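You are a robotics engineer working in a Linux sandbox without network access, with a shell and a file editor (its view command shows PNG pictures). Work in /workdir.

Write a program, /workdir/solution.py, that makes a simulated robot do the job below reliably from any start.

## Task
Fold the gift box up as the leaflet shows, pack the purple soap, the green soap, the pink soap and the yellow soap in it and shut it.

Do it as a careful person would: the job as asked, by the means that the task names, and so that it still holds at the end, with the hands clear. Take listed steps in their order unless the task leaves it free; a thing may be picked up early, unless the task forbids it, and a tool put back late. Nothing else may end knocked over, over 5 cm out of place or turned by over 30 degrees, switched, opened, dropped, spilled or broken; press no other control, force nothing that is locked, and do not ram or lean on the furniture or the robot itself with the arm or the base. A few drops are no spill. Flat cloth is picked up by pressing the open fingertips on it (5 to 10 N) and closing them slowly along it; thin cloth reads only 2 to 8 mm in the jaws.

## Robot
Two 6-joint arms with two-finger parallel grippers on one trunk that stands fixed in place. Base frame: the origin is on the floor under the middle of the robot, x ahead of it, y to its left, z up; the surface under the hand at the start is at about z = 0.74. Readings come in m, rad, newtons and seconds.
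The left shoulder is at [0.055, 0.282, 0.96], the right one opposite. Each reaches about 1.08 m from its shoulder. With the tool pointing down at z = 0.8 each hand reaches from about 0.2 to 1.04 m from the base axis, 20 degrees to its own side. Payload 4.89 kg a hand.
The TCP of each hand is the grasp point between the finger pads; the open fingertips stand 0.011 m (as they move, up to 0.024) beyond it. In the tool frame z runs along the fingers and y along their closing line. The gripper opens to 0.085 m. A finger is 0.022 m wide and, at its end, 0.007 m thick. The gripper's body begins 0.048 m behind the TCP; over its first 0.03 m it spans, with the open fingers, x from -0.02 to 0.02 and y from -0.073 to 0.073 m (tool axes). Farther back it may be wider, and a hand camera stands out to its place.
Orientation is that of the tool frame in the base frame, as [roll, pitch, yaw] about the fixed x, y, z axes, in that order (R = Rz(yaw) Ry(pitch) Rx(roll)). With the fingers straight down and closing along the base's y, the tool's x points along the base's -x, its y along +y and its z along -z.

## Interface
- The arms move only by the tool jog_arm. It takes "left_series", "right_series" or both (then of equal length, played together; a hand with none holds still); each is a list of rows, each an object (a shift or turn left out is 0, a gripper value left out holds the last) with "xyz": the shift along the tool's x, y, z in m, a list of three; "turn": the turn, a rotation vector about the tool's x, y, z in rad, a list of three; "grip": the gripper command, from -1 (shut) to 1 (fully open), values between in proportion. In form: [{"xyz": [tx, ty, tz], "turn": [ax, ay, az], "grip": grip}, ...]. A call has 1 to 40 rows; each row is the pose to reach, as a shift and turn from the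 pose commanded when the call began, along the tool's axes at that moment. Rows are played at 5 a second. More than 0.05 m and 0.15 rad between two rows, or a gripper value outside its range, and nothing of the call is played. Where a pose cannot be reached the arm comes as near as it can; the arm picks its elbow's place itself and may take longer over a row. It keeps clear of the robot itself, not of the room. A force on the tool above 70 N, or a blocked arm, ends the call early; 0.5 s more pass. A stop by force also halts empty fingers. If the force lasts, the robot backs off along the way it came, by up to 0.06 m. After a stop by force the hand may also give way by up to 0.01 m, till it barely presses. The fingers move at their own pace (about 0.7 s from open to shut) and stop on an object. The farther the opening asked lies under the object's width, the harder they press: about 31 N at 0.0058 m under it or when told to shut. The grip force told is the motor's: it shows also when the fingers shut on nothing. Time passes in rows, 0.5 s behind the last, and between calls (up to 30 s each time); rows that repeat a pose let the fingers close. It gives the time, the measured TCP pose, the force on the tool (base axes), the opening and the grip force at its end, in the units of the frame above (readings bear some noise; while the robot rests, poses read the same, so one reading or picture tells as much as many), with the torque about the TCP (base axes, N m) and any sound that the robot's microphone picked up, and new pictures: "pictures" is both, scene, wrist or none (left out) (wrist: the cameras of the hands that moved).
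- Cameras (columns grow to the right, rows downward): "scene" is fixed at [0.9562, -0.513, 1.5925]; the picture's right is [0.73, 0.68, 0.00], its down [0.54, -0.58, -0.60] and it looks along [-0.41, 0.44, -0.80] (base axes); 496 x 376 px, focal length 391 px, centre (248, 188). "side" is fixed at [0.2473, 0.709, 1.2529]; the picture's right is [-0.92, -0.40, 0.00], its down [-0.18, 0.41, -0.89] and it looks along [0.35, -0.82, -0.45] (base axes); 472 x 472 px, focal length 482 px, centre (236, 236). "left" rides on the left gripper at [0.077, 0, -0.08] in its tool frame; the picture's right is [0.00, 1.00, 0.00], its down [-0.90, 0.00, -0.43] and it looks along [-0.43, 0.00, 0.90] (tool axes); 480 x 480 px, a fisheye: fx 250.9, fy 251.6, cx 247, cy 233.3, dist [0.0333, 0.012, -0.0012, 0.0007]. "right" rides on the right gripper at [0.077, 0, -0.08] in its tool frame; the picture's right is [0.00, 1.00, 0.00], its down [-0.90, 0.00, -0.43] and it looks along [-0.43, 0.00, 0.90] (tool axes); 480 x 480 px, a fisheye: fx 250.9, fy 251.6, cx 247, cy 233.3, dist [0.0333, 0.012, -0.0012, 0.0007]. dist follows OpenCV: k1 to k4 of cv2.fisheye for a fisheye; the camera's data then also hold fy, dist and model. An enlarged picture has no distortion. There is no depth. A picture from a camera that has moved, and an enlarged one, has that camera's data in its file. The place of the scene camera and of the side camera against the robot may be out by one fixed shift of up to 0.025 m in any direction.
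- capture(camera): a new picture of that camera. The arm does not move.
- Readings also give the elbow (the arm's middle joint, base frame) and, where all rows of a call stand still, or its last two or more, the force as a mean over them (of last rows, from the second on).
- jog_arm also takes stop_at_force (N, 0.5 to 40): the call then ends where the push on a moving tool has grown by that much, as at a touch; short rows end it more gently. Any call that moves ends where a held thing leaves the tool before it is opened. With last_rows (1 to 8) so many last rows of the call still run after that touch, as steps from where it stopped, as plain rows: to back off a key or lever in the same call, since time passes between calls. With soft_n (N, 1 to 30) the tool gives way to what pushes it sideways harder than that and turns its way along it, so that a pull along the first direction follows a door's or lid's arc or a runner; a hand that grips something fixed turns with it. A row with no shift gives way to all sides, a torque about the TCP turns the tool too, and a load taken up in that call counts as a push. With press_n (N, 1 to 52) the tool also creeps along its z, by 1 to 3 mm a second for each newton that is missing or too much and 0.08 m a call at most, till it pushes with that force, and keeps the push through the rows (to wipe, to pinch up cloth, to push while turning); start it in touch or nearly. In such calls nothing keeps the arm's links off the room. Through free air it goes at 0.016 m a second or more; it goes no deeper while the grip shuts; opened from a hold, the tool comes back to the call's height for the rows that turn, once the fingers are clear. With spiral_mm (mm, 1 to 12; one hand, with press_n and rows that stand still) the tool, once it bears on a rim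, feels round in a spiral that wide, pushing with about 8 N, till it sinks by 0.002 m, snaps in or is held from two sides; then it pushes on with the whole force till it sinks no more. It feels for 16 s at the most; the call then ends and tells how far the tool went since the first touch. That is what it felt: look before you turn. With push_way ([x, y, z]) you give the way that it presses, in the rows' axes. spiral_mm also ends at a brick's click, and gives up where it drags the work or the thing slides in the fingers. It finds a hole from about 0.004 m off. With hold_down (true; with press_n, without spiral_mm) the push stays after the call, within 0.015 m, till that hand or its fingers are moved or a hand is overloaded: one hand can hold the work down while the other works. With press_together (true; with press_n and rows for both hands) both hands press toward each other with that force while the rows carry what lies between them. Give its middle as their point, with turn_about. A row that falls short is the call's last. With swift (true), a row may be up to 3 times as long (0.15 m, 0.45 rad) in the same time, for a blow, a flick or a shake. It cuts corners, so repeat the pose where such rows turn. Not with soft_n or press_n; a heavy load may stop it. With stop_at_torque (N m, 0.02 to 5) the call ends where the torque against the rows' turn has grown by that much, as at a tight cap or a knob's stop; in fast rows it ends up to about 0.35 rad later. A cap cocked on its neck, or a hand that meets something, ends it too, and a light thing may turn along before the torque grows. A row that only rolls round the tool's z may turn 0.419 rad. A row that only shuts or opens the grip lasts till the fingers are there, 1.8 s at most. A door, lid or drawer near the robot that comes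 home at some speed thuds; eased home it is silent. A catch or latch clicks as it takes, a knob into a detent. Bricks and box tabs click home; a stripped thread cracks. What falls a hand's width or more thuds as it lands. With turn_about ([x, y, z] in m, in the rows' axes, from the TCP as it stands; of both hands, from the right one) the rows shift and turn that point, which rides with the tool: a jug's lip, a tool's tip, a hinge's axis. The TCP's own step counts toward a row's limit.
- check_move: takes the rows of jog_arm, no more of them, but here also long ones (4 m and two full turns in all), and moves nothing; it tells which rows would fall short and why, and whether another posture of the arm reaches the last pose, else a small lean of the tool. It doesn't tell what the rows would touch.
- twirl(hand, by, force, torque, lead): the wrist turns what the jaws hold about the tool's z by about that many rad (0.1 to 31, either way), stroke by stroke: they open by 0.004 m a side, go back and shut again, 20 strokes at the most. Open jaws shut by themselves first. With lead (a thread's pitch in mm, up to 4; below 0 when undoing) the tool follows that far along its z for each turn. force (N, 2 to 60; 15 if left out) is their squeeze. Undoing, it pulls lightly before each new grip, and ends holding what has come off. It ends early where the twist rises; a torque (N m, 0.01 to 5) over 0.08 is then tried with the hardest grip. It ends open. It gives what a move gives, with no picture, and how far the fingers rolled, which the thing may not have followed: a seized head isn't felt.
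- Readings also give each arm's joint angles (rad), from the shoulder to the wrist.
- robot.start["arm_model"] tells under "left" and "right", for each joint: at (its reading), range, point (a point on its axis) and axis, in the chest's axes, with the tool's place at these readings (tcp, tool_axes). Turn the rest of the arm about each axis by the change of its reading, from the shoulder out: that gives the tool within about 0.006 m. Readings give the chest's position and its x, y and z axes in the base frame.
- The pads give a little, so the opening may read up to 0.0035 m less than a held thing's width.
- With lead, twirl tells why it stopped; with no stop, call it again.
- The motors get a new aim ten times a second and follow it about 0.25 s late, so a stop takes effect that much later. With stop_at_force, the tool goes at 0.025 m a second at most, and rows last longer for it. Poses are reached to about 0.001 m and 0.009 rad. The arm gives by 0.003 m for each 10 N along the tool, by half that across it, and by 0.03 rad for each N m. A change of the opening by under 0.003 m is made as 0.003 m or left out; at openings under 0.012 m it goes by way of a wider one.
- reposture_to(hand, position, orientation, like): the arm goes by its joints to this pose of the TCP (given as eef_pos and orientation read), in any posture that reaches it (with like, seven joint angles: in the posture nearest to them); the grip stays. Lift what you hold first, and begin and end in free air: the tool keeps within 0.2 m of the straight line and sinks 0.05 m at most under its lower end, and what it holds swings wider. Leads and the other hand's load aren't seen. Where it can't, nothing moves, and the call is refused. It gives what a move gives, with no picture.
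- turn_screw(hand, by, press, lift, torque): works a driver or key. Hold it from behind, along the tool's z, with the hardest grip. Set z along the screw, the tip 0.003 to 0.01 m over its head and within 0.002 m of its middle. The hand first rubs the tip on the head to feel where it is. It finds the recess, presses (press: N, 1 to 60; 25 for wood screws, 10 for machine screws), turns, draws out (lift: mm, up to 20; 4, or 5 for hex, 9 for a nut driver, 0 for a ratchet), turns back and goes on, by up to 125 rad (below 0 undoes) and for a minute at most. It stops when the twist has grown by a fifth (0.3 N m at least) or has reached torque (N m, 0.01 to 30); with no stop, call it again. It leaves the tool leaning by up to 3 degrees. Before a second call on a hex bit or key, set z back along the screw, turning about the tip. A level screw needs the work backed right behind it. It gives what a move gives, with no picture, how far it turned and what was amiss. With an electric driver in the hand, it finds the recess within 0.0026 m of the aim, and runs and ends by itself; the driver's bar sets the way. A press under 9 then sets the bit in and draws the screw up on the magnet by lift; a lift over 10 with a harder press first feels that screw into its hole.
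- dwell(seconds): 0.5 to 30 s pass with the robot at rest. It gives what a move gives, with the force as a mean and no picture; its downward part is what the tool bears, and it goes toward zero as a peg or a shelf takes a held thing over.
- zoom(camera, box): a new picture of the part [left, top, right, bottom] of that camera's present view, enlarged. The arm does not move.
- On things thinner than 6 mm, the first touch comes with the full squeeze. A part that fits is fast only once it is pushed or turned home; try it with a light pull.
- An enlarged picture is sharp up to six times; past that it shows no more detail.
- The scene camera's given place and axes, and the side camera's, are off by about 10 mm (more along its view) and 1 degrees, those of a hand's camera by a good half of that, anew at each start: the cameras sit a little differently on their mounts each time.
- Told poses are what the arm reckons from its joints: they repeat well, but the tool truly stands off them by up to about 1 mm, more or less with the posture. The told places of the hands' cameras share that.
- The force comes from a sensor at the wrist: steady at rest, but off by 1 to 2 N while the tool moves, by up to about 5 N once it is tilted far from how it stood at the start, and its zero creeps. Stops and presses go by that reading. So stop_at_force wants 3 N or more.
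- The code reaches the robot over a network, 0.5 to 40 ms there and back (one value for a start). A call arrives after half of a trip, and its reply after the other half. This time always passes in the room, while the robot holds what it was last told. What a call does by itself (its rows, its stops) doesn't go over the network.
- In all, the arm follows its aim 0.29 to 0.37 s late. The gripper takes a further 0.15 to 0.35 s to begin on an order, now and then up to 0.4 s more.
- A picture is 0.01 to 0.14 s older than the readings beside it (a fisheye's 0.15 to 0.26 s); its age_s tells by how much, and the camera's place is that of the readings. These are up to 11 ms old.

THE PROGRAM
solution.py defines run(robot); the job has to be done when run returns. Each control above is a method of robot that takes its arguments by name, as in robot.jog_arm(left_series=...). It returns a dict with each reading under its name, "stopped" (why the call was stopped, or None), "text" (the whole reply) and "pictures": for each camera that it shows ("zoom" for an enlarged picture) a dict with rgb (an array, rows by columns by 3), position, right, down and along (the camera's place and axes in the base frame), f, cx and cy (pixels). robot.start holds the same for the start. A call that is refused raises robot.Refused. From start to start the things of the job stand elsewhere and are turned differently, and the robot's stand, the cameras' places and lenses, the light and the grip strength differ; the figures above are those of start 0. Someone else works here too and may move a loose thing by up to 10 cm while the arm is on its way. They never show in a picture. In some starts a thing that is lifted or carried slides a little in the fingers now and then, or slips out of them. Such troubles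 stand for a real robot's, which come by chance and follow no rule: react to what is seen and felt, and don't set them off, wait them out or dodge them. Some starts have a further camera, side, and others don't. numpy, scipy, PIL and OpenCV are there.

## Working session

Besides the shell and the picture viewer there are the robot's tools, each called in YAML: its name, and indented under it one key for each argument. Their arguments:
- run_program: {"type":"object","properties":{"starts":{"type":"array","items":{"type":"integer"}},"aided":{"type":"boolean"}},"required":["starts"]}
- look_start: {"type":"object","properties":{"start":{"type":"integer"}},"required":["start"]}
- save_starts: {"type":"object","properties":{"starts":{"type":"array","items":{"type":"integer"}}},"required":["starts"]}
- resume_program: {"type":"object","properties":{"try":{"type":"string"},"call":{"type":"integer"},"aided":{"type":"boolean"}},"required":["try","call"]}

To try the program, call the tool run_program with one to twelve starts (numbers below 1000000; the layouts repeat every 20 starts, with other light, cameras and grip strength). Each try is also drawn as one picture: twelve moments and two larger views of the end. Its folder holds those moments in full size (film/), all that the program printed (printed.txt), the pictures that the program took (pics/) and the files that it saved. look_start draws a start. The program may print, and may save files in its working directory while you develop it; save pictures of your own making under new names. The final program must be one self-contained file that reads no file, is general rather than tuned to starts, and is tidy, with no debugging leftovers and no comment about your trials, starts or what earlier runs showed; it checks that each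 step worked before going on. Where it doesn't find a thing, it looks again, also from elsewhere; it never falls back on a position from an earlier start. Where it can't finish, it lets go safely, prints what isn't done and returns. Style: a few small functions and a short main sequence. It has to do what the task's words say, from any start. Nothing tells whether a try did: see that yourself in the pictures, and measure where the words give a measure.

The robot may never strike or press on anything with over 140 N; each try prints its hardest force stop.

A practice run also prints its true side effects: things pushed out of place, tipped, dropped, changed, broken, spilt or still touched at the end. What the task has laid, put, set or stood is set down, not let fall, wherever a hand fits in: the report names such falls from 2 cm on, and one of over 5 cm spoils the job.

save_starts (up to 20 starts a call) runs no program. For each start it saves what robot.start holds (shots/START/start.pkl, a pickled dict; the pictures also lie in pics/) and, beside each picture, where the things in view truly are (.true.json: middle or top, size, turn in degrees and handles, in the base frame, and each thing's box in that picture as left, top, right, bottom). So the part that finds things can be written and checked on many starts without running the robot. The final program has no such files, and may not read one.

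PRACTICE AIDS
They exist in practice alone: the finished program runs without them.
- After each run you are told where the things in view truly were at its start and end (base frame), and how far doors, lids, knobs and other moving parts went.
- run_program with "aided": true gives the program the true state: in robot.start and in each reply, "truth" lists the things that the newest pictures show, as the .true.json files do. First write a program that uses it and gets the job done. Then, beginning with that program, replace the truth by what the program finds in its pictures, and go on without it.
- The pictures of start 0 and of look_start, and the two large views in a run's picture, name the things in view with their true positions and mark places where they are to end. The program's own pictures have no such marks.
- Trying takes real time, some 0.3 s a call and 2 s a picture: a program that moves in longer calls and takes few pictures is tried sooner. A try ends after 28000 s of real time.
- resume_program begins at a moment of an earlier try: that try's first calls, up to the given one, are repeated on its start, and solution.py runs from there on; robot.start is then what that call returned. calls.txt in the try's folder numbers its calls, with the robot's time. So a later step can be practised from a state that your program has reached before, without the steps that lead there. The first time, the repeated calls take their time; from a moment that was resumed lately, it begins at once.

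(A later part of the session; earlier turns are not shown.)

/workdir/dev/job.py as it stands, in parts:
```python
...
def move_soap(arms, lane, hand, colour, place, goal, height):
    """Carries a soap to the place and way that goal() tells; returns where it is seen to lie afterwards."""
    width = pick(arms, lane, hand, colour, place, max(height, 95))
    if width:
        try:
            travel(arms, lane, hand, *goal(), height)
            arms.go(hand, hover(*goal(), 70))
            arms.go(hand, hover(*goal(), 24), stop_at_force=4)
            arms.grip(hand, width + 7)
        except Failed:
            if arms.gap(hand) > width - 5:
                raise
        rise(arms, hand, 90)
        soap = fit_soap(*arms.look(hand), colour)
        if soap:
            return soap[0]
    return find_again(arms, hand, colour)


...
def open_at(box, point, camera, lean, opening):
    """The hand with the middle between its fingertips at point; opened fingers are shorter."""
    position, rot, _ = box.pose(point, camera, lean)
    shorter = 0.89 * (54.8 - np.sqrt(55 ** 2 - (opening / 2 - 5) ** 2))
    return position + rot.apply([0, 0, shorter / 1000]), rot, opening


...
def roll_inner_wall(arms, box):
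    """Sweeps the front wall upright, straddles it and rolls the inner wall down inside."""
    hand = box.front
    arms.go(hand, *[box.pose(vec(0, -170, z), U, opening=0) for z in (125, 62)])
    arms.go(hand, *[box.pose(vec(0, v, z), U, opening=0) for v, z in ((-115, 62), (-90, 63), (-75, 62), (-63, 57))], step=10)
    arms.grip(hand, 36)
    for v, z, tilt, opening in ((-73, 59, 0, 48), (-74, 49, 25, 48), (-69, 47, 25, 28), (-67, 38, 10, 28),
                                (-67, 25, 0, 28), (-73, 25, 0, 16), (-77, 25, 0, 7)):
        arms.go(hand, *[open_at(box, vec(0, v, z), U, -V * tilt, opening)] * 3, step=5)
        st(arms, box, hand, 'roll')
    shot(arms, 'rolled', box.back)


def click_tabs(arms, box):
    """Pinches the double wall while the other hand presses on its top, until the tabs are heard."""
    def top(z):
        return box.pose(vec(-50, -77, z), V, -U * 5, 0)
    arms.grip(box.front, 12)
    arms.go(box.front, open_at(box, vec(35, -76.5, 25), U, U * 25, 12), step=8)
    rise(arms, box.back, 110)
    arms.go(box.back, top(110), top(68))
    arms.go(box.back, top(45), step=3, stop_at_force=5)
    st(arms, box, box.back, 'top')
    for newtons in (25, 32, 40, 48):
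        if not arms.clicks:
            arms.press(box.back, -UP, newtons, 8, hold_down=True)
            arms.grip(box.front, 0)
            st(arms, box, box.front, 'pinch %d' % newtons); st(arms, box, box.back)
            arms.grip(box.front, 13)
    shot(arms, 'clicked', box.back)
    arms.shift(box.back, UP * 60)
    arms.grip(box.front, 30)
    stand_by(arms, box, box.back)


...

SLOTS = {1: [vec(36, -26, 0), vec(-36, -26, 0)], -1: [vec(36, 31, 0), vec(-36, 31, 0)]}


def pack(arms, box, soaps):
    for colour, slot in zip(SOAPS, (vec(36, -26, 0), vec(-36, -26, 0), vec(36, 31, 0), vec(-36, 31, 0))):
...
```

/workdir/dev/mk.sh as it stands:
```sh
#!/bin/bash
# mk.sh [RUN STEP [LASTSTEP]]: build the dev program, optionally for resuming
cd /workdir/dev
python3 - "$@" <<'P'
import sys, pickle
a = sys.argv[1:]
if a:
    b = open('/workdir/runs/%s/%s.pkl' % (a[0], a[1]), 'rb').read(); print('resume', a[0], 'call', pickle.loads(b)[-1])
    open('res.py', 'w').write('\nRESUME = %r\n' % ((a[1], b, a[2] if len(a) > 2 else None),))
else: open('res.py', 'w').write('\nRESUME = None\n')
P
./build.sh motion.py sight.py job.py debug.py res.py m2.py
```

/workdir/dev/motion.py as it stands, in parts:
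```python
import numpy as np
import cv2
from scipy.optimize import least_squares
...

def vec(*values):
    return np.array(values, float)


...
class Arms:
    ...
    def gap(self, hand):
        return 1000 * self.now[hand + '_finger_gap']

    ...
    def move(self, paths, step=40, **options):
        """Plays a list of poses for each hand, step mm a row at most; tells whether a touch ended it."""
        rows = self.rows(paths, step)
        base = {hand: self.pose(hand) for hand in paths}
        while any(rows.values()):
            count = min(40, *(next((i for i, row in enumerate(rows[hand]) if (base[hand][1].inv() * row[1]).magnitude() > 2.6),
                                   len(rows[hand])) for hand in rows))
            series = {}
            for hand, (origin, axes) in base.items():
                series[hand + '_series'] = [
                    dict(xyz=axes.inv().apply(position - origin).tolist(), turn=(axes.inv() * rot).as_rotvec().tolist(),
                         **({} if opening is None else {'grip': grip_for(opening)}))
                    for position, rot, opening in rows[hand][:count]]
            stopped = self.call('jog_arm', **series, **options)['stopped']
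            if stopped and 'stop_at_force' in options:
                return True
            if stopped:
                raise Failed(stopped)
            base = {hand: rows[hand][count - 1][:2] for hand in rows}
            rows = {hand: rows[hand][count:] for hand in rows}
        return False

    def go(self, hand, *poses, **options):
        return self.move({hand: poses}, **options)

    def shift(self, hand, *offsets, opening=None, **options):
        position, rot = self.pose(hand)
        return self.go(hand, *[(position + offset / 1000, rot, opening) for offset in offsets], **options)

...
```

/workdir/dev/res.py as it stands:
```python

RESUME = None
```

```bash
cd /workdir; cat dev/sight.py
```

```text
# Hues against the table's, as log(red / green) and log(blue / green); shade deepens card and yellow.
HUES = [('table', 0, 0), ('card', 0.28, -0.08), ('card', 0.47, -0.3), ('white', 0.18, 0.13), ('purple', 0.31, 0.45),
        ('green', 0.06, -0.2), ('pink', 0.39, 0.23), ('yellow', 0.26, -0.4), ('yellow', 0.38, -0.75)]
CELL = 0.004
MAP = np.stack(np.meshgrid(np.arange(0.1, 1.1, CELL), np.arange(-0.75, 0.75, CELL), [TABLE], indexing='ij'), -1)[:, :, 0]


class View:
    """A hand camera's picture, sorted into materials, with the correction of the camera's mount."""

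    def __init__(self, picture, mount, table=None):
        self.picture, self.mount = picture, mount
        rgb = cv2.GaussianBlur(picture['rgb'].astype(np.float32), (0, 0), 0.7)
        hue = np.log((rgb[..., ::2] + 8) / (rgb[..., 1:2] + 8))
        lit = rgb.max(2) > 45
        if table is None:
            table = np.median(hue[lit & (hue[..., 0] < np.percentile(hue[lit, 0], 25))], 0)
        for _ in range(3):
            near = lit & (np.linalg.norm(hue - table, axis=2) < 0.1)
            table = np.median(hue[near], 0) if near.sum() > 3000 else table
        self.table, self.light = table, (rgb / 255) ** 2.2
        nearest = np.argmin([np.linalg.norm(hue - table - known[1:], axis=2) for known in HUES], 0)
        self.masks = {}
        for i, (name, *_) in enumerate(HUES):
            self.masks[name] = self.masks.get(name, 0) + np.float32(lit & (nearest == i))
        glare = rgb[..., 1] > 1.1 * np.median(rgb[near, 1])
        self.masks['backdrop'] = self.masks['table'] + self.masks['white'] * glare

    def place(self):
        axes = np.stack([self.picture[key] for key in ('right', 'down', 'along')], 1)
        return self.picture['position'] + axes @ self.mount[:3] / 1000, axes @ Rot.from_rotvec(np.radians(self.mount[3:])).as_matrix()

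    def bend(self, angle):
        return angle * np.polyval([*self.picture['dist'][::-1], 1], angle ** 2)

    def project(self, points):
        position, axes = self.place()
        x, y, z = np.moveaxis((points - position) @ axes, -1, 0)
        radius = np.hypot(x, y) + 1e-9
        scale = self.bend(np.arctan2(radius, z)) / radius
        lens = self.picture
        return np.stack([lens['cx'] + lens['f'] * scale * x, lens['cy'] + lens['fy'] * scale * y], -1)

    def cast(self, pixels, height):
        """Where the rays of these pixels meet the level plane at this height."""
        position, axes = self.place()
        lens, angles = self.picture, np.linspace(0, 1.5, 300)
        flat = (pixels - (lens['cx'], lens['cy'])) / (lens['f'], lens['fy'])
        radius = np.linalg.norm(flat, axis=1, keepdims=True) + 1e-9
        angle = np.interp(radius, self.bend(angles), angles)
        rays = np.hstack([flat / radius * np.sin(angle), np.cos(angle)]) @ axes.T
        return position + rays * (height - position[2]) / np.minimum(rays[:, 2:], -0.01)

    def plan(self, name, height=0):
        """The material's mask, laid out on the map."""
        return sample(self.masks[name], self.project(MAP + UP * height))


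def sample(image, pixels):
    return cv2.remap(image, pixels.astype(np.float32), None, cv2.INTER_LINEAR)


def mirrored(*corners):
    return [*corners, *[(-u, v) for u, v in corners[::-1]]]


def panels():
    """Each panel of the blank: its parent, a point on its crease, the way it points and its outline."""
    table = {'floor': (None, (0, 0), V, mirrored((86, -79.5), (86, 79.5))),
             'front': ('floor', (0, -79.5), -V, mirrored((86.5, -131.6), (86.5, -79.5))),
             'top': ('front', (0, -131.6), -V, mirrored((83.5, -136.4), (83.5, -131.6))),
             'inner': ('top', (0, -136.4), -V, mirrored((30, -186.1), (31, -188), (63, -188), (64, -186.1), (80.7, -186.1), (83.5, -136.4))),
             'back': ('floor', (0, 79.5), V, mirrored((86, 79.5), (86, 131.7))),
             'lid': ('back', (0, 131.7), V, mirrored((82.5, 131.7), (82.5, 283.6))),
             'flap': ('lid', (0, 283.6), V, mirrored((77.5, 283.6), (66, 327.5)))}
    wing = (82.5, 136), (91, 138.3), (100, 144), (109, 154), (118, 168), (127, 186), (127, 261), (82.5, 278)
    for s in (-1, 1):
        table['wing', s] = 'lid', (82.5 * s, 0), U * s, [(u * s, v) for u, v in wing]
        table['side', s] = 'floor', (86 * s, 0), U * s, [(86 * s, -77), (138 * s, -77), (138 * s, 77), (86 * s, 77)]
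        for t, tip in ((-1, 136.2), (1, 134.5)):
            ear = (88, 77), (136.5, 77), (136.5, tip - 19), (126.5, tip), (88, tip)
            table['ear', s, t] = ('side', s), (0, 77 * t), V * t, [(u * s, v * t) for u, v in ear]
    return table


def along_outline(corners):
    return np.vstack([np.linspace(vec(*a, 0.8), vec(*b, 0.8), 1 + int(np.hypot(*np.subtract(a, b)) / 5), endpoint=False)
                      for a, b in zip(corners, corners[1:] + corners[:1])])


PANELS = panels()
OUTLINES = {name: along_outline(panel[3]) for name, panel in PANELS.items()}


def painted(outlines, shape, scale=1):
    image = np.zeros((shape[0] * scale, shape[1] * scale), np.uint8)
    for outline in outlines:
        cv2.fillPoly(image, [np.int32(np.round(((outline + 0.5) * scale - 0.5) * 16))], 1, shift=4)
    return image


def find_edges(view, outlines, reach):
    """Pairs the points on the model's silhouette with the card's edge against the table in the picture."""
    drawn = [view.project(outline) for outline in outlines]
    pixels = np.vstack(drawn)
    normals = np.vstack([np.roll(line, -1, 0) - np.roll(line, 1, 0) for line in drawn])[:, ::-1] * (1, -1)
    normals /= np.linalg.norm(normals, axis=1, keepdims=True) + 1e-9
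    def across(image, steps, scale=1):
        return sample(image, (pixels[:, None] + normals[:, None] * steps[:, None] + 0.5) * scale - 0.5)
    inside = across(painted(drawn, view.light.shape[:2], 4), vec(-2, -0.5, 0.5, 2), 4) @ vec(1, 1, -1, -1)
    normals *= np.sign(inside)[:, None]
    steps = np.arange(-reach - 3, reach + 3.1, 0.5)
    card, backdrop, light = (across(image, steps) for image in (view.masks['card'], view.masks['backdrop'], view.light))
    parted = card[:, :-12] + card[:, 2:-10] + backdrop[:, 10:-2] + backdrop[:, 12:] > 3.5
    contrast = parted * np.linalg.norm(light[:, 4:-8] - light[:, 8:-4], axis=2)
    best = (contrast * (1 - np.abs(steps[6:-6]) / (3 * reach))).argmax(1)
    window = np.take_along_axis(light, (best[:, None] + np.arange(13))[..., None], 1)
    window = window - window[:, -1:]
    share = (window * window[:, :1]).sum(2) / ((window[:, :1] ** 2).sum(2) + 1e-9)
    offset = steps[best] + (np.clip(share, 0, 1).sum(1) - 0.5) * 0.5
    found = np.flatnonzero((np.abs(inside) == 2) & parted.any(1))
    return found, normals[found], (pixels + normals * offset[:, None])[found]


class Box(Frame):
    """What is known of the box: its pose and the angles of its creases."""

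    def __init__(self, x, y, heading):
        super().__init__(x, y, heading)
        self.folds = dict.fromkeys(PANELS, 0.0)

    def outlines(self):
        """The panels' outlines in the base frame, for both faces of the card."""
        placed, outlines = {None: (np.eye(3), np.zeros(3))}, []
        for name, (parent, crease, out, _) in PANELS.items():
            turn = Rot.from_rotvec(np.cross(out, UP) * np.radians(self.folds[name])).as_matrix()
            pivot = vec(*crease, 0.8)
            axes, origin = placed[parent]
            axes, origin = placed[name] = axes @ turn, origin + axes @ (pivot - turn @ pivot)
            outlines += [self.world((OUTLINES[name] + face * UP) @ axes.T + origin) for face in (-0.8, 0.8)]
        return outlines

    def search(self, views):
        """Takes the place on the whole table that suits the silhouette best."""
        evidence = np.clip(sum(view.plan('card') - view.plan('table') for view in views), -1, 1)
        shadow = [views[0].cast(views[0].project(line), TABLE) - self.origin for line in self.outlines()]
        places = []
        for turn in range(-180, 180, 3):
            spin = Rot.from_rotvec(UP * np.radians(turn))
            shape = painted([spin.apply(line)[:, 1::-1] / CELL + 100 for line in shadow], (201, 201))
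            template = 2.0 * shape - cv2.dilate(shape, np.ones((13, 13)))
            score = cv2.filter2D(evidence, -1, template, borderType=cv2.BORDER_CONSTANT)
            places.append((score.max(), *peak(score)[:2], (self.heading + turn + 180) % 360 - 180))
        self.put(*max(places)[1:])

    def covered(self, views, weights):
        """The pixels of each material within the silhouette, weighted and summed."""
        shapes = [painted([view.project(line) for line in self.outlines()], view.light.shape[:2]) for view in views]
        return sum(weight * (shape * view.masks[name]).sum() for view, shape in zip(views, shapes) for name, weight in weights.items())

    def scan(self, views, name):
        """Takes the angle of one crease that suits the silhouette best; of equally good ones, the nearest."""
        expected = self.folds[name]
        def merit(angle):
            self.folds[name] = angle
            return self.covered(views, {'card': 1, 'backdrop': -1}) - abs(angle - expected)
        self.folds[name] = max(range(0, 125, 5), key=merit)

    def fit(self, views, free=(), mounts=()):
        """Refines the pose, the free creases and the given camera mounts on the card's edges."""
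        start = np.hstack([self.origin[:2] * 1000, self.heading, [self.folds[name] for name in free], *mounts])
        spread = np.hstack([[20] * 3, [10] * len(free), *[[5, 5, 10, 0.6, 0.6, 0.6]] * len(mounts)])

        def outlines(values):
            self.put(*values[:2] / 1000, values[2])
            self.folds.update(zip(free, values[3:]))
            for mount, correction in zip(mounts, values[3 + len(free):].reshape(-1, 6)):
                mount[:] = correction
            return self.outlines()

        def misses(values):
            points = np.vstack(outlines(values))
            return np.hstack([((view.project(points[found]) - pixels) * normals).sum(1)
                              for view, (found, normals, pixels) in zip(views, edges)] + [(values - start) / spread])

        values = start
        for reach in (14, 7, 4, 3):
            edges = [find_edges(view, outlines(values), reach) for view in views]
            values = least_squares(misses, values, loss='cauchy', f_scale=reach / 5, x_scale=spread, ftol=1e-4).x
        return misses(values)[:-len(values)]


def peak(score):
    return MAP.reshape(-1, 3)[score.argmax()]


def spot_soap(views, colour):
    """Roughly where this soap lies, or None. Each view counts most for what lies under its camera."""
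    def steepness(view):
        rays = view.place()[0] - MAP
        return rays[..., 2] / np.linalg.norm(rays, axis=2)
    votes = sum(cv2.GaussianBlur(view.plan(colour, 0.018) * steepness(view) ** 3, (0, 0), 7) for view in views)
    return peak(votes) if votes.max() > 0.025 else None


def fit_soap(view, colour):
    """The soap's middle on the table, the way its length points and its width, or None if it isn't seen whole."""
    spot = spot_soap([view], colour)
    if spot is None:
        return None
    pixels = np.argwhere(cv2.morphologyEx(view.masks[colour], cv2.MORPH_OPEN, np.ones((3, 3))))[:, ::-1]
    points = view.cast(pixels, TABLE + 0.02) - spot
    ways = np.array([(cosd(angle), sind(angle), 0) for angle in range(0, 360, 15)]).T * 1000
    seen = (points[np.linalg.norm(points, axis=1) < 0.065] @ ways).max(0, initial=0)

    def misses(values, width, height):
        soap = Frame(*spot[:2] + values[:2] / 1000, values[2])
        top, foot = (((view.cast(view.project(soap.world([(u, v, z) for u in (-width / 2, width / 2) for v in (-30, 30)])),
                                 TABLE + 0.02) - spot) @ ways).max(0) for z in (height, 0))
        return seen - np.clip(seen, top, np.maximum(top, foot))

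    best, width = min(((least_squares(misses, vec(0, 0, angle), args=size), size[0])
                       for size in ((41, 20), (19, 42)) for angle in (0, 60, 120)), key=lambda found: found[0].cost)
    STAT['soap'] = np.sqrt(np.mean(best.fun ** 2))
    if np.abs(best.fun).max() > 6:
        return None
    return spot + vec(*best.x[:2], 0) / 1000, vec(cosd(best.x[2]), sind(best.x[2]), 0), width + 1
STAT = {}
```

```bash
cd /workdir; ls runs | tail -8; tail -22 runs/034_start4/log.txt; tail -5 runs/034_start4/calls.txt | cut -c1-400; cat dev/lg.sh; cat dev/build.sh
```

```text
032_start15
032_start18
032_start4
033_start13
033_start4
033_start7
034_start13
034_start4
#199 330   pinch r tip [85.7 35.6 25.1] F [ 0.8 -1.4  0.4] gap 2.0
#202 332 v22 ok n161 m0.34 x9 (641 29 -88.1) err [ 0.9 -1.1] -0.1 (side,1)=91 | LBE=88 LFE=87 LS=84? RBE=88 RS=90
#204 338   ear l tip [ 53.7 -50.7  14.2] F [-0.5 -0.9  0. ] gap 0.0
#213 355 v23 ok n187 m0.40 x149 (641 28 -88.0) err [ 0.5 -0.2] -0.0 (side,1)=84 (side,-1)=86 (ear,1,1)=85 (ear,-1,1)=92 (ear,-1,-1)=88 (ear,1,-1)=93 | LBE=88 LFE=87 LS=84 RBE=88 RFE=88 RS=85
#213 355 ===== fold_front
#217 363   hold r tip [ 0.7 25.   6.7] F [ 6.9 -0.2 24.8] gap 0.0
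#220 366 v24 ok n177 m0.34 x23 (642 29 -87.7) err [-0.2 -1.3] 0.3  | LBE=88 LFE=87 LS=84 RBE=88 RFE=88 RS=84
#224 374   edge l tip [ -11.  -190.4    3.7] F [ 0.4 -9.3  0.5] gap 0.0
#230 385 v25 ok n176 m0.32 x27 (644 29 -87.5) err [-0.6 -2.1] 0.5 inner=18 | IW=17 LBE=88 LFE=87 LS=84 RBE=88 RFE=88 RS=84
#232 392   over 120 l tip [ -10.1 -134.    29.2] F [-0.6 -1.9  0.2] gap 0.0
#238 401 v26 ok n151 m0.35 x28 (643 28 -87.5) err [ 0.5 -1.2] 0.5 inner=54 | IW=52 LBE=88 LFE=87 LS=84 RBE=88 RFE=88 RS=84
#240 407   pinch l tip [   0.5 -149.1   27.2] F [ 1.6 -2.6 -0.7] gap 2.0
#241 411   raised l tip [  0.1 -86.2  79.4] F [-0.7 -2.8  1.5] gap 2.0
#246 417 v27 ok n161 m0.17 x31 (644 29 -87.5) err [ 0.1 -1.7] 0.5 front=33 inner=52 | FW=32 IW=53 LBE=88 LFE=87 LS=84 RBE=88 RFE=88 RS=84
#250 427   roll l tip [ -0.3 -73.1  56.6] F [-0.9  1.1  1.8] gap 47.9
#251 429   roll l tip [ -0.3 -73.2  46.5] F [-0.  -0.4  0.9] gap 47.9
#252 430   roll l tip [  0.2 -68.7  45.8] F [-0.2 -1.5  1.5] gap 28.9
#253 432   roll l tip [ -0.2 -66.5  38.6] F [ 0.8 -0.1  1.3] gap 27.9
#254 434   roll l tip [ -1.1 -66.4  25.6] F [0.3 1.9 4.3] gap 28.6
#255 436       !! stopped in row 4 (left hand): the held thing left the tool; the commanded pose is now the measured one
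#255 436 FAILED stopped in row 4 (left hand): the held thing left the tool; the commanded pose is now the measured one
#258 436 shot failed FW=90 IW=122 LBE=88 LFE=90 LS=88 RBE=88 RFE=90 RS=88 WT=39
254 433.5 s jog_arm
255 436.2 s jog_arm
256 436.2 s capture
257 436.2 s capture
258 436.2 s capture
#!/bin/bash
# lg.sh RUNPREFIX [FROMSTEP]: logs of a batch from a step on
cd /workdir; date
for d in runs/$1*; do echo "== $d"; grep '!!\|BAD\|NONE' <(sed "/===== ${2:-clear}/,\$d" $d/log.txt) | cut -c1-150; sed -n "/===== ${2:-clear}/,\$p" $d/log.txt | grep -v " hold \| edge " | sed 's/  */ /g; s/gap //' | cut -c1-170; done
#!/bin/bash
cd /workdir/dev; cat "$@" > ../solution.py; python3 -m py_compile ../solution.py
```

```bash
cd /workdir; python3 - <<'P'
import re
m=open('dev/motion.py').read()
m=m.replace('''def vec(*values):''','''class Slipped(Failed):
    """What was between the fingers has left them."""


def vec(*values):''',1)
m=m.replace('''            if stopped and 'stop_at_force' in options:
                return True
''','''            if stopped and 'left the tool' in stopped:
                raise Slipped(stopped)
            if stopped and 'stop_at_force' in options:
                return True
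''')
m=m.replace('''    def shift(self, hand''','''    def insist(self, hand, pose, **options):
        """Goes to a pose and stays a moment, also if card snaps through between the fingers on the way."""
        for _ in range(3):
            with suppress(Slipped):
                return self.go(hand, pose, pose, pose, **options)

    def shift(self, hand''')
m=m.replace('import numpy as np\n','from contextlib import suppress\n\nimport numpy as np\n',1)
open('dev/motion.py','w').write(m)
j=open('dev/job.py').read()
j=j.replace("arms.go(hand, *[open_at(box, vec(0, v, z), U, -V * tilt, opening)] * 3, step=5)","arms.insist(hand, open_at(box, vec(0, v, z), U, -V * tilt, opening), step=5)")
j=j.replace("arms.go(box.front, open_at(box, vec(35, -76.5, 25), U, U * 25, 12), step=8)","arms.insist(box.front, open_at(box, vec(35, -76.5, 25), U, U * 25, 12), step=8)")
j=j.replace('''        except Failed:
            if arms.gap(hand) > width - 5:
                raise
''','''        except Slipped:
            pass
''')
j=j.replace("SLOTS = {1: [vec(36, -26, 0), vec(-36, -26, 0)], -1: [vec(36, 31, 0), vec(-36, 31, 0)]}\n\n\n","")
open('dev/job.py','w').write(j)
P
dev/mk.sh 034_start4 fold_front
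```

```text
resume 034_start4 call 213
```

resume_program:
  try: "034_start4"
  call: 213
  aided: true

```text
start 4: the program ran to its end; ended at 787 s after 239 calls; force stops 0; side effects: none; picture: runs/035_start4/film.png
truly, at the start (base frame, m): gift box middle [0.643, -0.042, 0.741], turned -142.0 degrees; soap middle [0.857, 0.291, 0.75], turned -169.0 degrees; gift box inside top [0.644, -0.043, 0.742], turned -142.0 degrees; soap middle [0.728, 0.287, 0.75], turned -118.0 degrees; soap middle [0.779, -0.384, 0.75], turned 108.0 degrees; soap middle [0.885, -0.234, 0.752], turned -137.0 degrees; gift box left front ear middle [0.665, 0.111, 0.741], turned to 0.0 degrees (shut 90.0, open 0.0); gift box right side middle [0.555, -0.111, 0.741], turned to -0.0 degrees (shut 90.0, open 0.0); gift box right back ear middle [0.62, -0.193, 0.741], turned to 0.0 degrees (shut 90.0, open 0.0); gift box inner wall middle [0.543, 0.085, 0.741], turned to -0.0 degrees (shut 90.0, open 0.0); gift box wall top middle [0.56, 0.064, 0.741], turned to -0.0 degrees (shut 90.0, open 0.0); gift box right front ear middle [0.489, -0.027, 0.741], turned to -0.0 degrees (shut 90.0, open 0.0); gift box front wall middle [0.578, 0.041, 0.741], turned to -0.0 degrees (shut 90.0, open 0.0); gift box right lid wing middle [0.693, -0.272, 0.741], turned to 0.0 degrees (shut 90.0, open 0.0); gift box back wall middle [0.709, -0.125, 0.741], turned to 0.0 degrees (shut 90.0, open 0.0); gift box left side middle [0.731, 0.028, 0.741], turned to 0.0 degrees (shut 90.0, open 0.0)
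truly, at the end (base frame, m): gift box middle [0.647, 0.037, 0.741], turned -176.0 degrees; soap middle [0.609, 0.061, 0.752], turned -176.0 degrees; gift box inside top [0.647, 0.036, 0.742], turned -176.0 degrees; soap middle [0.68, 0.065, 0.752], turned -175.0 degrees; soap middle [0.611, 0.001, 0.752], turned -177.0 degrees; soap middle [0.685, 0.005, 0.752], turned -177.0 degrees; gift box wall top middle [0.641, 0.114, 0.793], turned to 89.6 degrees (shut 90.0, open 0.0); gift box lid flap middle [0.641, 0.108, 0.772], turned to 88.0 degrees (shut 90.0, open 0.0); gift box front wall middle [0.641, 0.117, 0.767], turned to 89.5 degrees (shut 90.0, open 0.0); gift box inner wall middle [0.641, 0.112, 0.767], turned to 89.6 degrees (shut 90.0, open 0.0); gift box right front ear middle [0.584, 0.11, 0.767], turned to 89.6 degrees (shut 90.0, open 0.0); gift box left front ear middle [0.698, 0.119, 0.767], turned to 89.6 degrees (shut 90.0, open 0.0); gift box lid middle [0.647, 0.032, 0.793], turned to 91.8 degrees (shut 90.0, open 0.0); gift box left lid wing middle [0.727, 0.041, 0.773], turned to 96.0 degrees (shut 90.0, open 0.0); gift box right lid wing middle [0.564, 0.029, 0.773], turned to 89.9 degrees (shut 90.0, open 0.0); gift box right side middle [0.56, 0.031, 0.767], turned to 89.2 degrees (shut 90.0, open 0.0)
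truly, parts that move: gift box left front ear turns from 90 (shut) to 0 (open) degrees: 0 at the start, -6 to 149.3 on the way, 89.6 at the end; gift box right side turns from 90 (shut) to 0 (open) degrees: -0 at the start, -0 to 140.8 on the way, 89.2 at the end; gift box right back ear turns from 90 (shut) to 0 (open) degrees: 0 at the start, -6.4 to 151.2 on the way, 89.5 at the end; gift box inner wall turns from 90 (shut) to 0 (open) degrees: -0 at the start, -0 to 126.6 on the way, 89.6 at the end; gift box wall top turns from 90 (shut) to 0 (open) degrees: -0 at the start, -0 to 89.9 on the way, 89.6 at the end; gift box right front ear turns from 90 (shut) to 0 (open) degrees: -0 at the start, -6.5 to 151.4 on the way, 89.6 at the end; gift box front wall turns from 90 (shut) to 0 (open) degrees: -0 at the start, -0 to 90.5 on the way, 89.5 at the end; gift box right lid wing turns from 90 (shut) to 0 (open) degrees: 0 at the start, 0 to 158.4 on the way, 89.9 at the end
```

```bash
cd /workdir; dev/lg.sh 035 fold_front
```

```text
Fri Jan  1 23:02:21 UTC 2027
== runs/035_start4
#213 355 ===== fold_front
#220 365 v00 ok n177 m0.35 x19 (642 29 -87.7) err [ 0. -1.1] 0.3 | LBE=88 LFE=87 LS=84 RBE=88 RFE=88 RS=84
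#230 384 v01 ok n176 m0.30 x25 (643 29 -87.6) err [-0. -2.5] 0.4 inner=18 | IW=16 LBE=88 LFE=87 LS=84 RBE=88 RFE=88 RS=84
#232 391 over 120 l tip [ -10.8 -133.9 29.4] F [-2.2 -2.2 0. ] 0.0
#237 400 v02 ok n151 m0.39 x26 (643 28 -87.5) err [-0. -0.2] 0.5 inner=55 | IW=51 LBE=88 LFE=87 LS=84 RBE=88 RFE=88 RS=84 WT=3
#239 405 pinch l tip [ 0.7 -148.6 26.1] F [ 2.2 -2.6 -0.3] 2.0
#240 409 raised l tip [ 0.2 -85.6 79.7] F [ 0.4 -1.4 -0.6] 2.0
#245 416 v03 ok n161 m0.17 x46 (644 29 -87.6) err [ 0.4 -1.1] 0.4 front=33 inner=53 | FW=32 IW=52 LBE=88 LFE=87 LS=84 RBE=88 RFE=88 RS=84 WT=3
#249 426 roll l tip [ -0.6 -72.8 56.3] F [-0.2 1.3 1.9] 47.9
#250 428 roll l tip [ 0.2 -72.8 46.1] F [0. 0.4 2.7] 48.3
#251 430 roll l tip [ 0.7 -69.3 45.6] F [ 1. -1.4 1.4] 28.9
#252 431 roll l tip [ -0.5 -66.3 38.5] F [ 0.8 -0.1 1.5] 28.6
#253 433 roll l tip [ -0.9 -66.4 26.2] F [-0.5 1.3 5. ] 28.6
#254 434 roll l tip [ -0.4 -71.4 23.3] F [-3.5 5.4 1.8] 17.3
#255 436 !! stopped in row 3 (left hand): the held thing left the tool; the commanded pose is now the measured one
#256 437 roll l tip [ 1. -77.2 24.2] F [ 0.1 2.8 -2. ] 8.2
#257 437 shot rolled FW=90 IW=126 LBE=88 LFE=90 LS=88 RBE=88 RFE=90 RS=88 WT=51
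#262 445 top r tip [-50.2 -77. 56.9] F [-0.1 -0.4 0.9] 0.0
#264 449 pinch 25 l tip [ 35. -78.5 26. ] F [-0.2 -3.7 -0.5] 6.5
#264 449 r tip [-50.7 -75.7 54.5] F [ 5.9 6.3 25.8] 0.0
#265 452 !! heard: click, click
#266 452 shot clicked BW=-2 FW=90 IW=89 LBE=88 LFE=90 LS=89 RBE=88 RFE=90 RS=89 WT=90
#274 462 v04 ok n144 m0.21 x44 (643 31 -86.8) err [ 1.9 -0.5] 0.2 front=88 | FW=90 IW=89 LBE=88? LFE=90 LS=89 RBE=88? RFE=90 RS=89? WT=90
#274 462 ===== fold_lid_panels
#281 472 v05 ok n198 m0.20 x440 (644 30 -86.7) err [1.2 0.5] 0.1 | FW=90? IW=89 LBE=88 LFE=90? LS=89 RBE=88 RFE=90? RS=89 WT=90?
#290 485 v06 ok n208 m0.25 x345 (644 30 -86.5) err [1. 0.6] 0.1 (wing,1)=25 | FW=90? IW=90 LBE=88 LFE=90? LS=89 RBE=88 RFE=90? RLW=25 RS=89 WT=90?
#292 492 over 163 r tip [ 59.7 217.7 15.9] F [ 0.3 -0.7 2.6] 0.0
#298 509 v07 ok n193 m0.23 x190 (644 30 -86.4) err [1.2 0.7] 0.2 (wing,1)=94 | FW=90? IW=90 LBE=88 LFE=90? LS=89 RBE=88 RFE=90? RLW=95 RS=89 WT=90?
#307 523 v08 ok n201 m0.23 x141 (645 30 -86.7) err [0.5 1.1] 0.0 (wing,-1)=27 | FW=90? IW=90 LBE=88 LFE=90? LLW=26 LS=89 RBE=88 RFE=90? RLW=95 RS=89 WT=90?
#309 530 over 163 r tip [-59.9 217.3 14.9] F [-1.2 -1.9 2. ] 0.0
#315 547 v09 ok n170 m0.25 x154 (645 30 -86.7) err [0.3 0.9] 0.0 (wing,-1)=98 | FW=90? IW=90 LBE=88 LFE=90? LLW=96 LS=89 RBE=88 RFE=90? RLW=95 RS=89 WT=90?
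#324 564 v10 ok n162 m0.34 x17 (645 29 -86.8) err [1.4 1.9] 0.2 flap=29 | FW=90? IW=90 LBE=88 LFE=90? LLW=96 LS=89 flap=26 RBE=88 RFE=90? RLW=95 RS=89 WT=90?
#326 570 over 104 r tip [-10.6 289.3 27.8] F [0.1 1.6 0.8] 0.0
#332 580 v11 ok n148 m0.29 x14 (645 29 -86.8) err [1.1 1.6] 0.2 flap=54 | FW=90? IW=90 LBE=88 LFE=90? LLW=96 LS=89 flap=52 RBE=88 RFE=90? RLW=95 RS=89 WT=90?
#332 580 ===== raise_back_wall
#339 588 v12 ok n172 m0.23 x13 (645 30 -86.8) err [0.1 0.9] -0.1 | FW=90 IW=90 LBE=88 LFE=90 LLW=96? LS=89 flap=52 RBE=88? RFE=90 RLW=95? RS=89 WT=90
#341 592 wing r tip [ 81.9 214.4 22.3] F [-1.7 -2.3 1.5] 2.0
#342 598 raised r tip [ 82.7 60.7 136.9] F [-1.5 3.9 2.5] 2.0
#351 616 v13 ok n160 m0.36 x36 (644 32 -87.2) err [ 0.8 -0.3] -0.1 back=31 | BW=32? FW=90 IW=90 LBE=88 LFE=90 LLW=96? LS=89 flap=52 RBE=88 RFE=90 RLW=90? RS=89 WT=90
#351 616 ===== pack
#357 624 v14 purple (855 291) w42 r0.5 err [-2.1 0.4] -1 z10 tilt 0
#360 627 v15 purple (856 291) w42 r0.6 err [-1.5 0.2] -1 z10 tilt 0
#371 644 v16 purple (609 59) w42 r0.7 err [-0.4 0.5] 0 z12 tilt 0
#371 644 packed purple [ 34.3 -28. 0. ] BW=32 FW=90 IW=90 LBE=88 LFE=90 LLW=96? LS=89 flap=52? RBE=88 RFE=90 RLW=90? RS=89 WT=90
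#377 650 v17 green (652 302) w42 r0.5 err [-0.8 0.2] -1 z10 tilt 0
#388 665 v18 green (680 63) w42 r0.3 err [-0.1 0.7] 0 z12 tilt 0
#388 665 packed green [-37.2 -28.7 0. ] BW=32 FW=90 IW=90 LBE=88 LFE=90 LLW=96? LS=89 flap=52? RBE=88 RFE=90 RLW=90? RS=89 WT=90
#394 676 v19 pink (755 -486) w42 r0.7 err [-2.8 0.4] 0 z10 tilt 0
#405 694 v20 pink NONE r3.9
#408 696 packed pink [41.8 32.3 0. ] BW=32 FW=90? IW=90 LBE=88 LFE=90? LLW=96 LS=89? flap=52? RBE=85 RFE=90 RLW=90 RS=89 WT=90
#413 704 v21 yellow (655 -475) w42 r0.8 err [-2.7 -0.5] -1 z10 tilt 0
#424 725 v22 yellow NONE r5.3
#427 728 packed yellow [-38.3 32.2 0. ] BW=32 FW=90? IW=90 LBE=88 LFE=90? LLW=96 LS=89 flap=52 RBE=85 RFE=90? RLW=90 RS=89? WT=90
#427 728 ===== shut
#431 733 v23 ok n162 m0.30 x71 (646 36 -85.8) err [ 0.8 -1.2] -0.1 back=31 | BW=32? FW=90 IW=90 LBE=88 LFE=90 LLW=96? LS=89 flap=52 RBE=85 RFE=90 RLW=90? RS=89 WT=90
#434 744 swung r tip [ -0.5 -7. 103.7] F [ 0. -0.7 1. ] 0.0
#435 744 shot swung BW=90 FW=90 IW=90 LBE=88? LFE=90? LLW=96 LS=89 lid=62 flap=52 RBE=85? RFE=90? RLW=90 RS=89 WT=90
#438 752 backstop r tip [ 0.6 90.3 36.9] F [0.3 0.9 0.1] 0.0
#439 752 shot backstop BW=90 FW=90 IW=90 LBE=90 LFE=90 LLW=96? LS=89? lid=61 flap=72 RBE=90 RFE=90 RLW=90? RS=89? WT=90
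#440 755 tucked l tip [ 0.1 -79.2 56.4] F [ 0.8 -1.2 0.5] 0.0
#441 755 shot tucked BW=89 FW=90 IW=90 LBE=90 LFE=90 LLW=96? LS=89? lid=78 flap=104 RBE=90 RFE=90 RLW=90? RS=89? WT=90
#443 761 top l tip [ 0.1 -54.6 56.6] F [-0.5 0.1 0.3] 0.0
#451 786 v24 ok n164 m0.24 x58 (645 38 -85.4) err [ 1.6 -1.1] 0.6 lid=107 | BW=88? FW=90 IW=90 LBE=90? LFE=90 LLW=96 LS=89? lid=92 flap=88 RBE=90? RFE=90 RLW=90 RS=89 WT=
#452 786 shot end BW=88? FW=90 IW=90 LBE=90? LFE=90 LLW=96 LS=89? lid=92 flap=88 RBE=90? RFE=90 RLW=90 RS=89 WT=90
```

View /workdir/runs/035_start4/film.png

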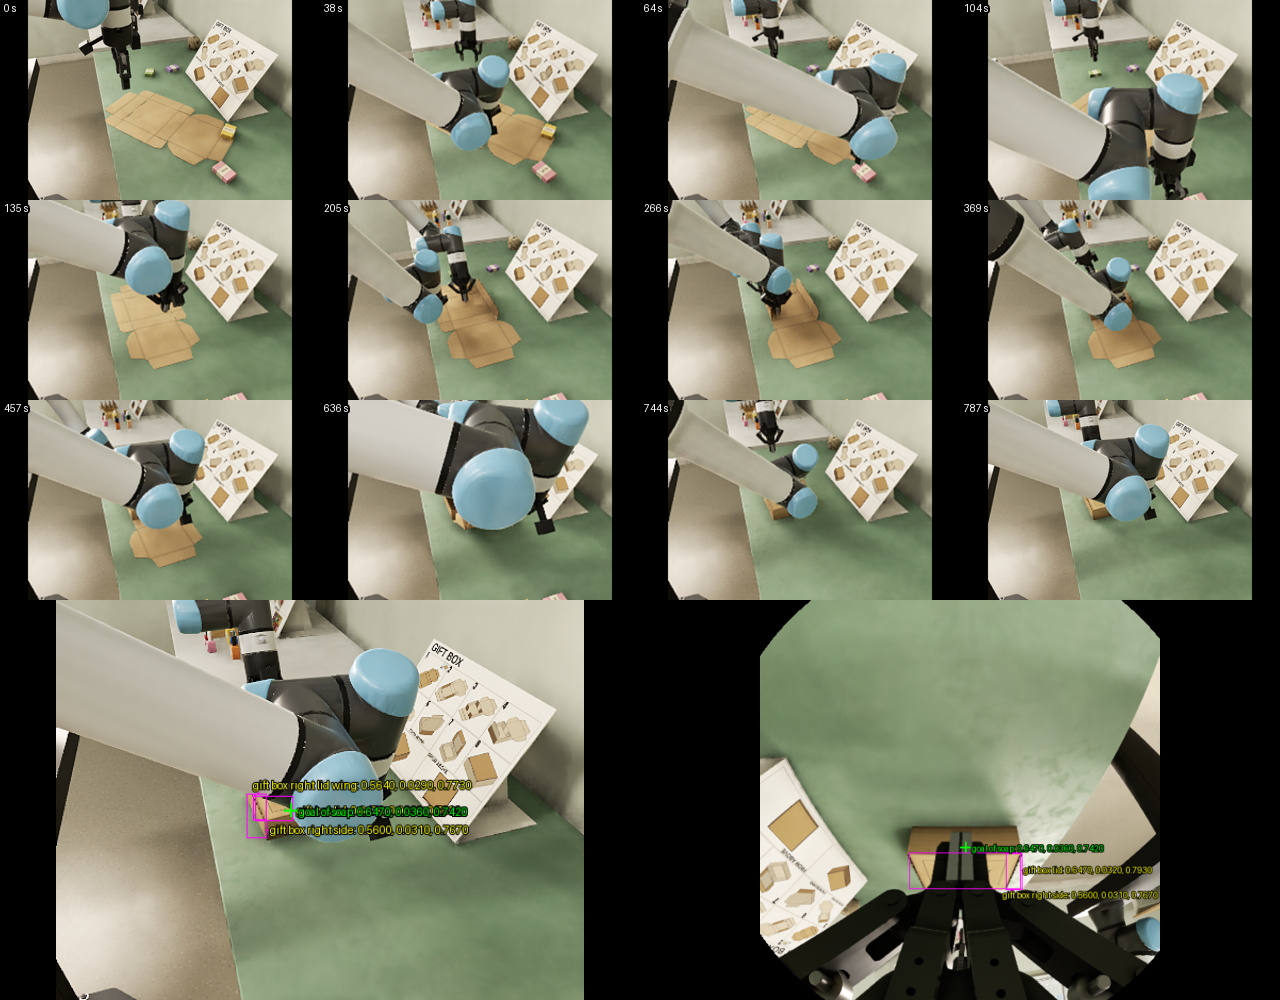

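```bash
cd /workdir; ls runs/001*/ runs/001*/pics | head -40; ls dev
```

```text
all0.png
all1.png
base.py
blank.png
build.sh
calib.pkl
debug.py
e1.py
e10.py
e11.py
e12.py
e13.py
e14.py
e15.py
e16.py
e17.py
e18.py
e2.py
e3.py
e4.py
e5.py
e6.py
e7.py
e8.py
e9.py
fold.py
geom.py
job.py
last.sh
leaf.png
lg.sh
lib.py
m1.py
m2.py
mk.sh
motion.py
off.py
ortho.png
res.py
sight.py
stats.py
t.png
t1.py
t2.png
t2.py
t3.py
t4.py
t5.py
t6.py
t7.py
truth.py
view.pyls: cannot access 'runs/001*/': No such file or directory
ls: cannot access 'runs/001*/pics': No such file or directory
```

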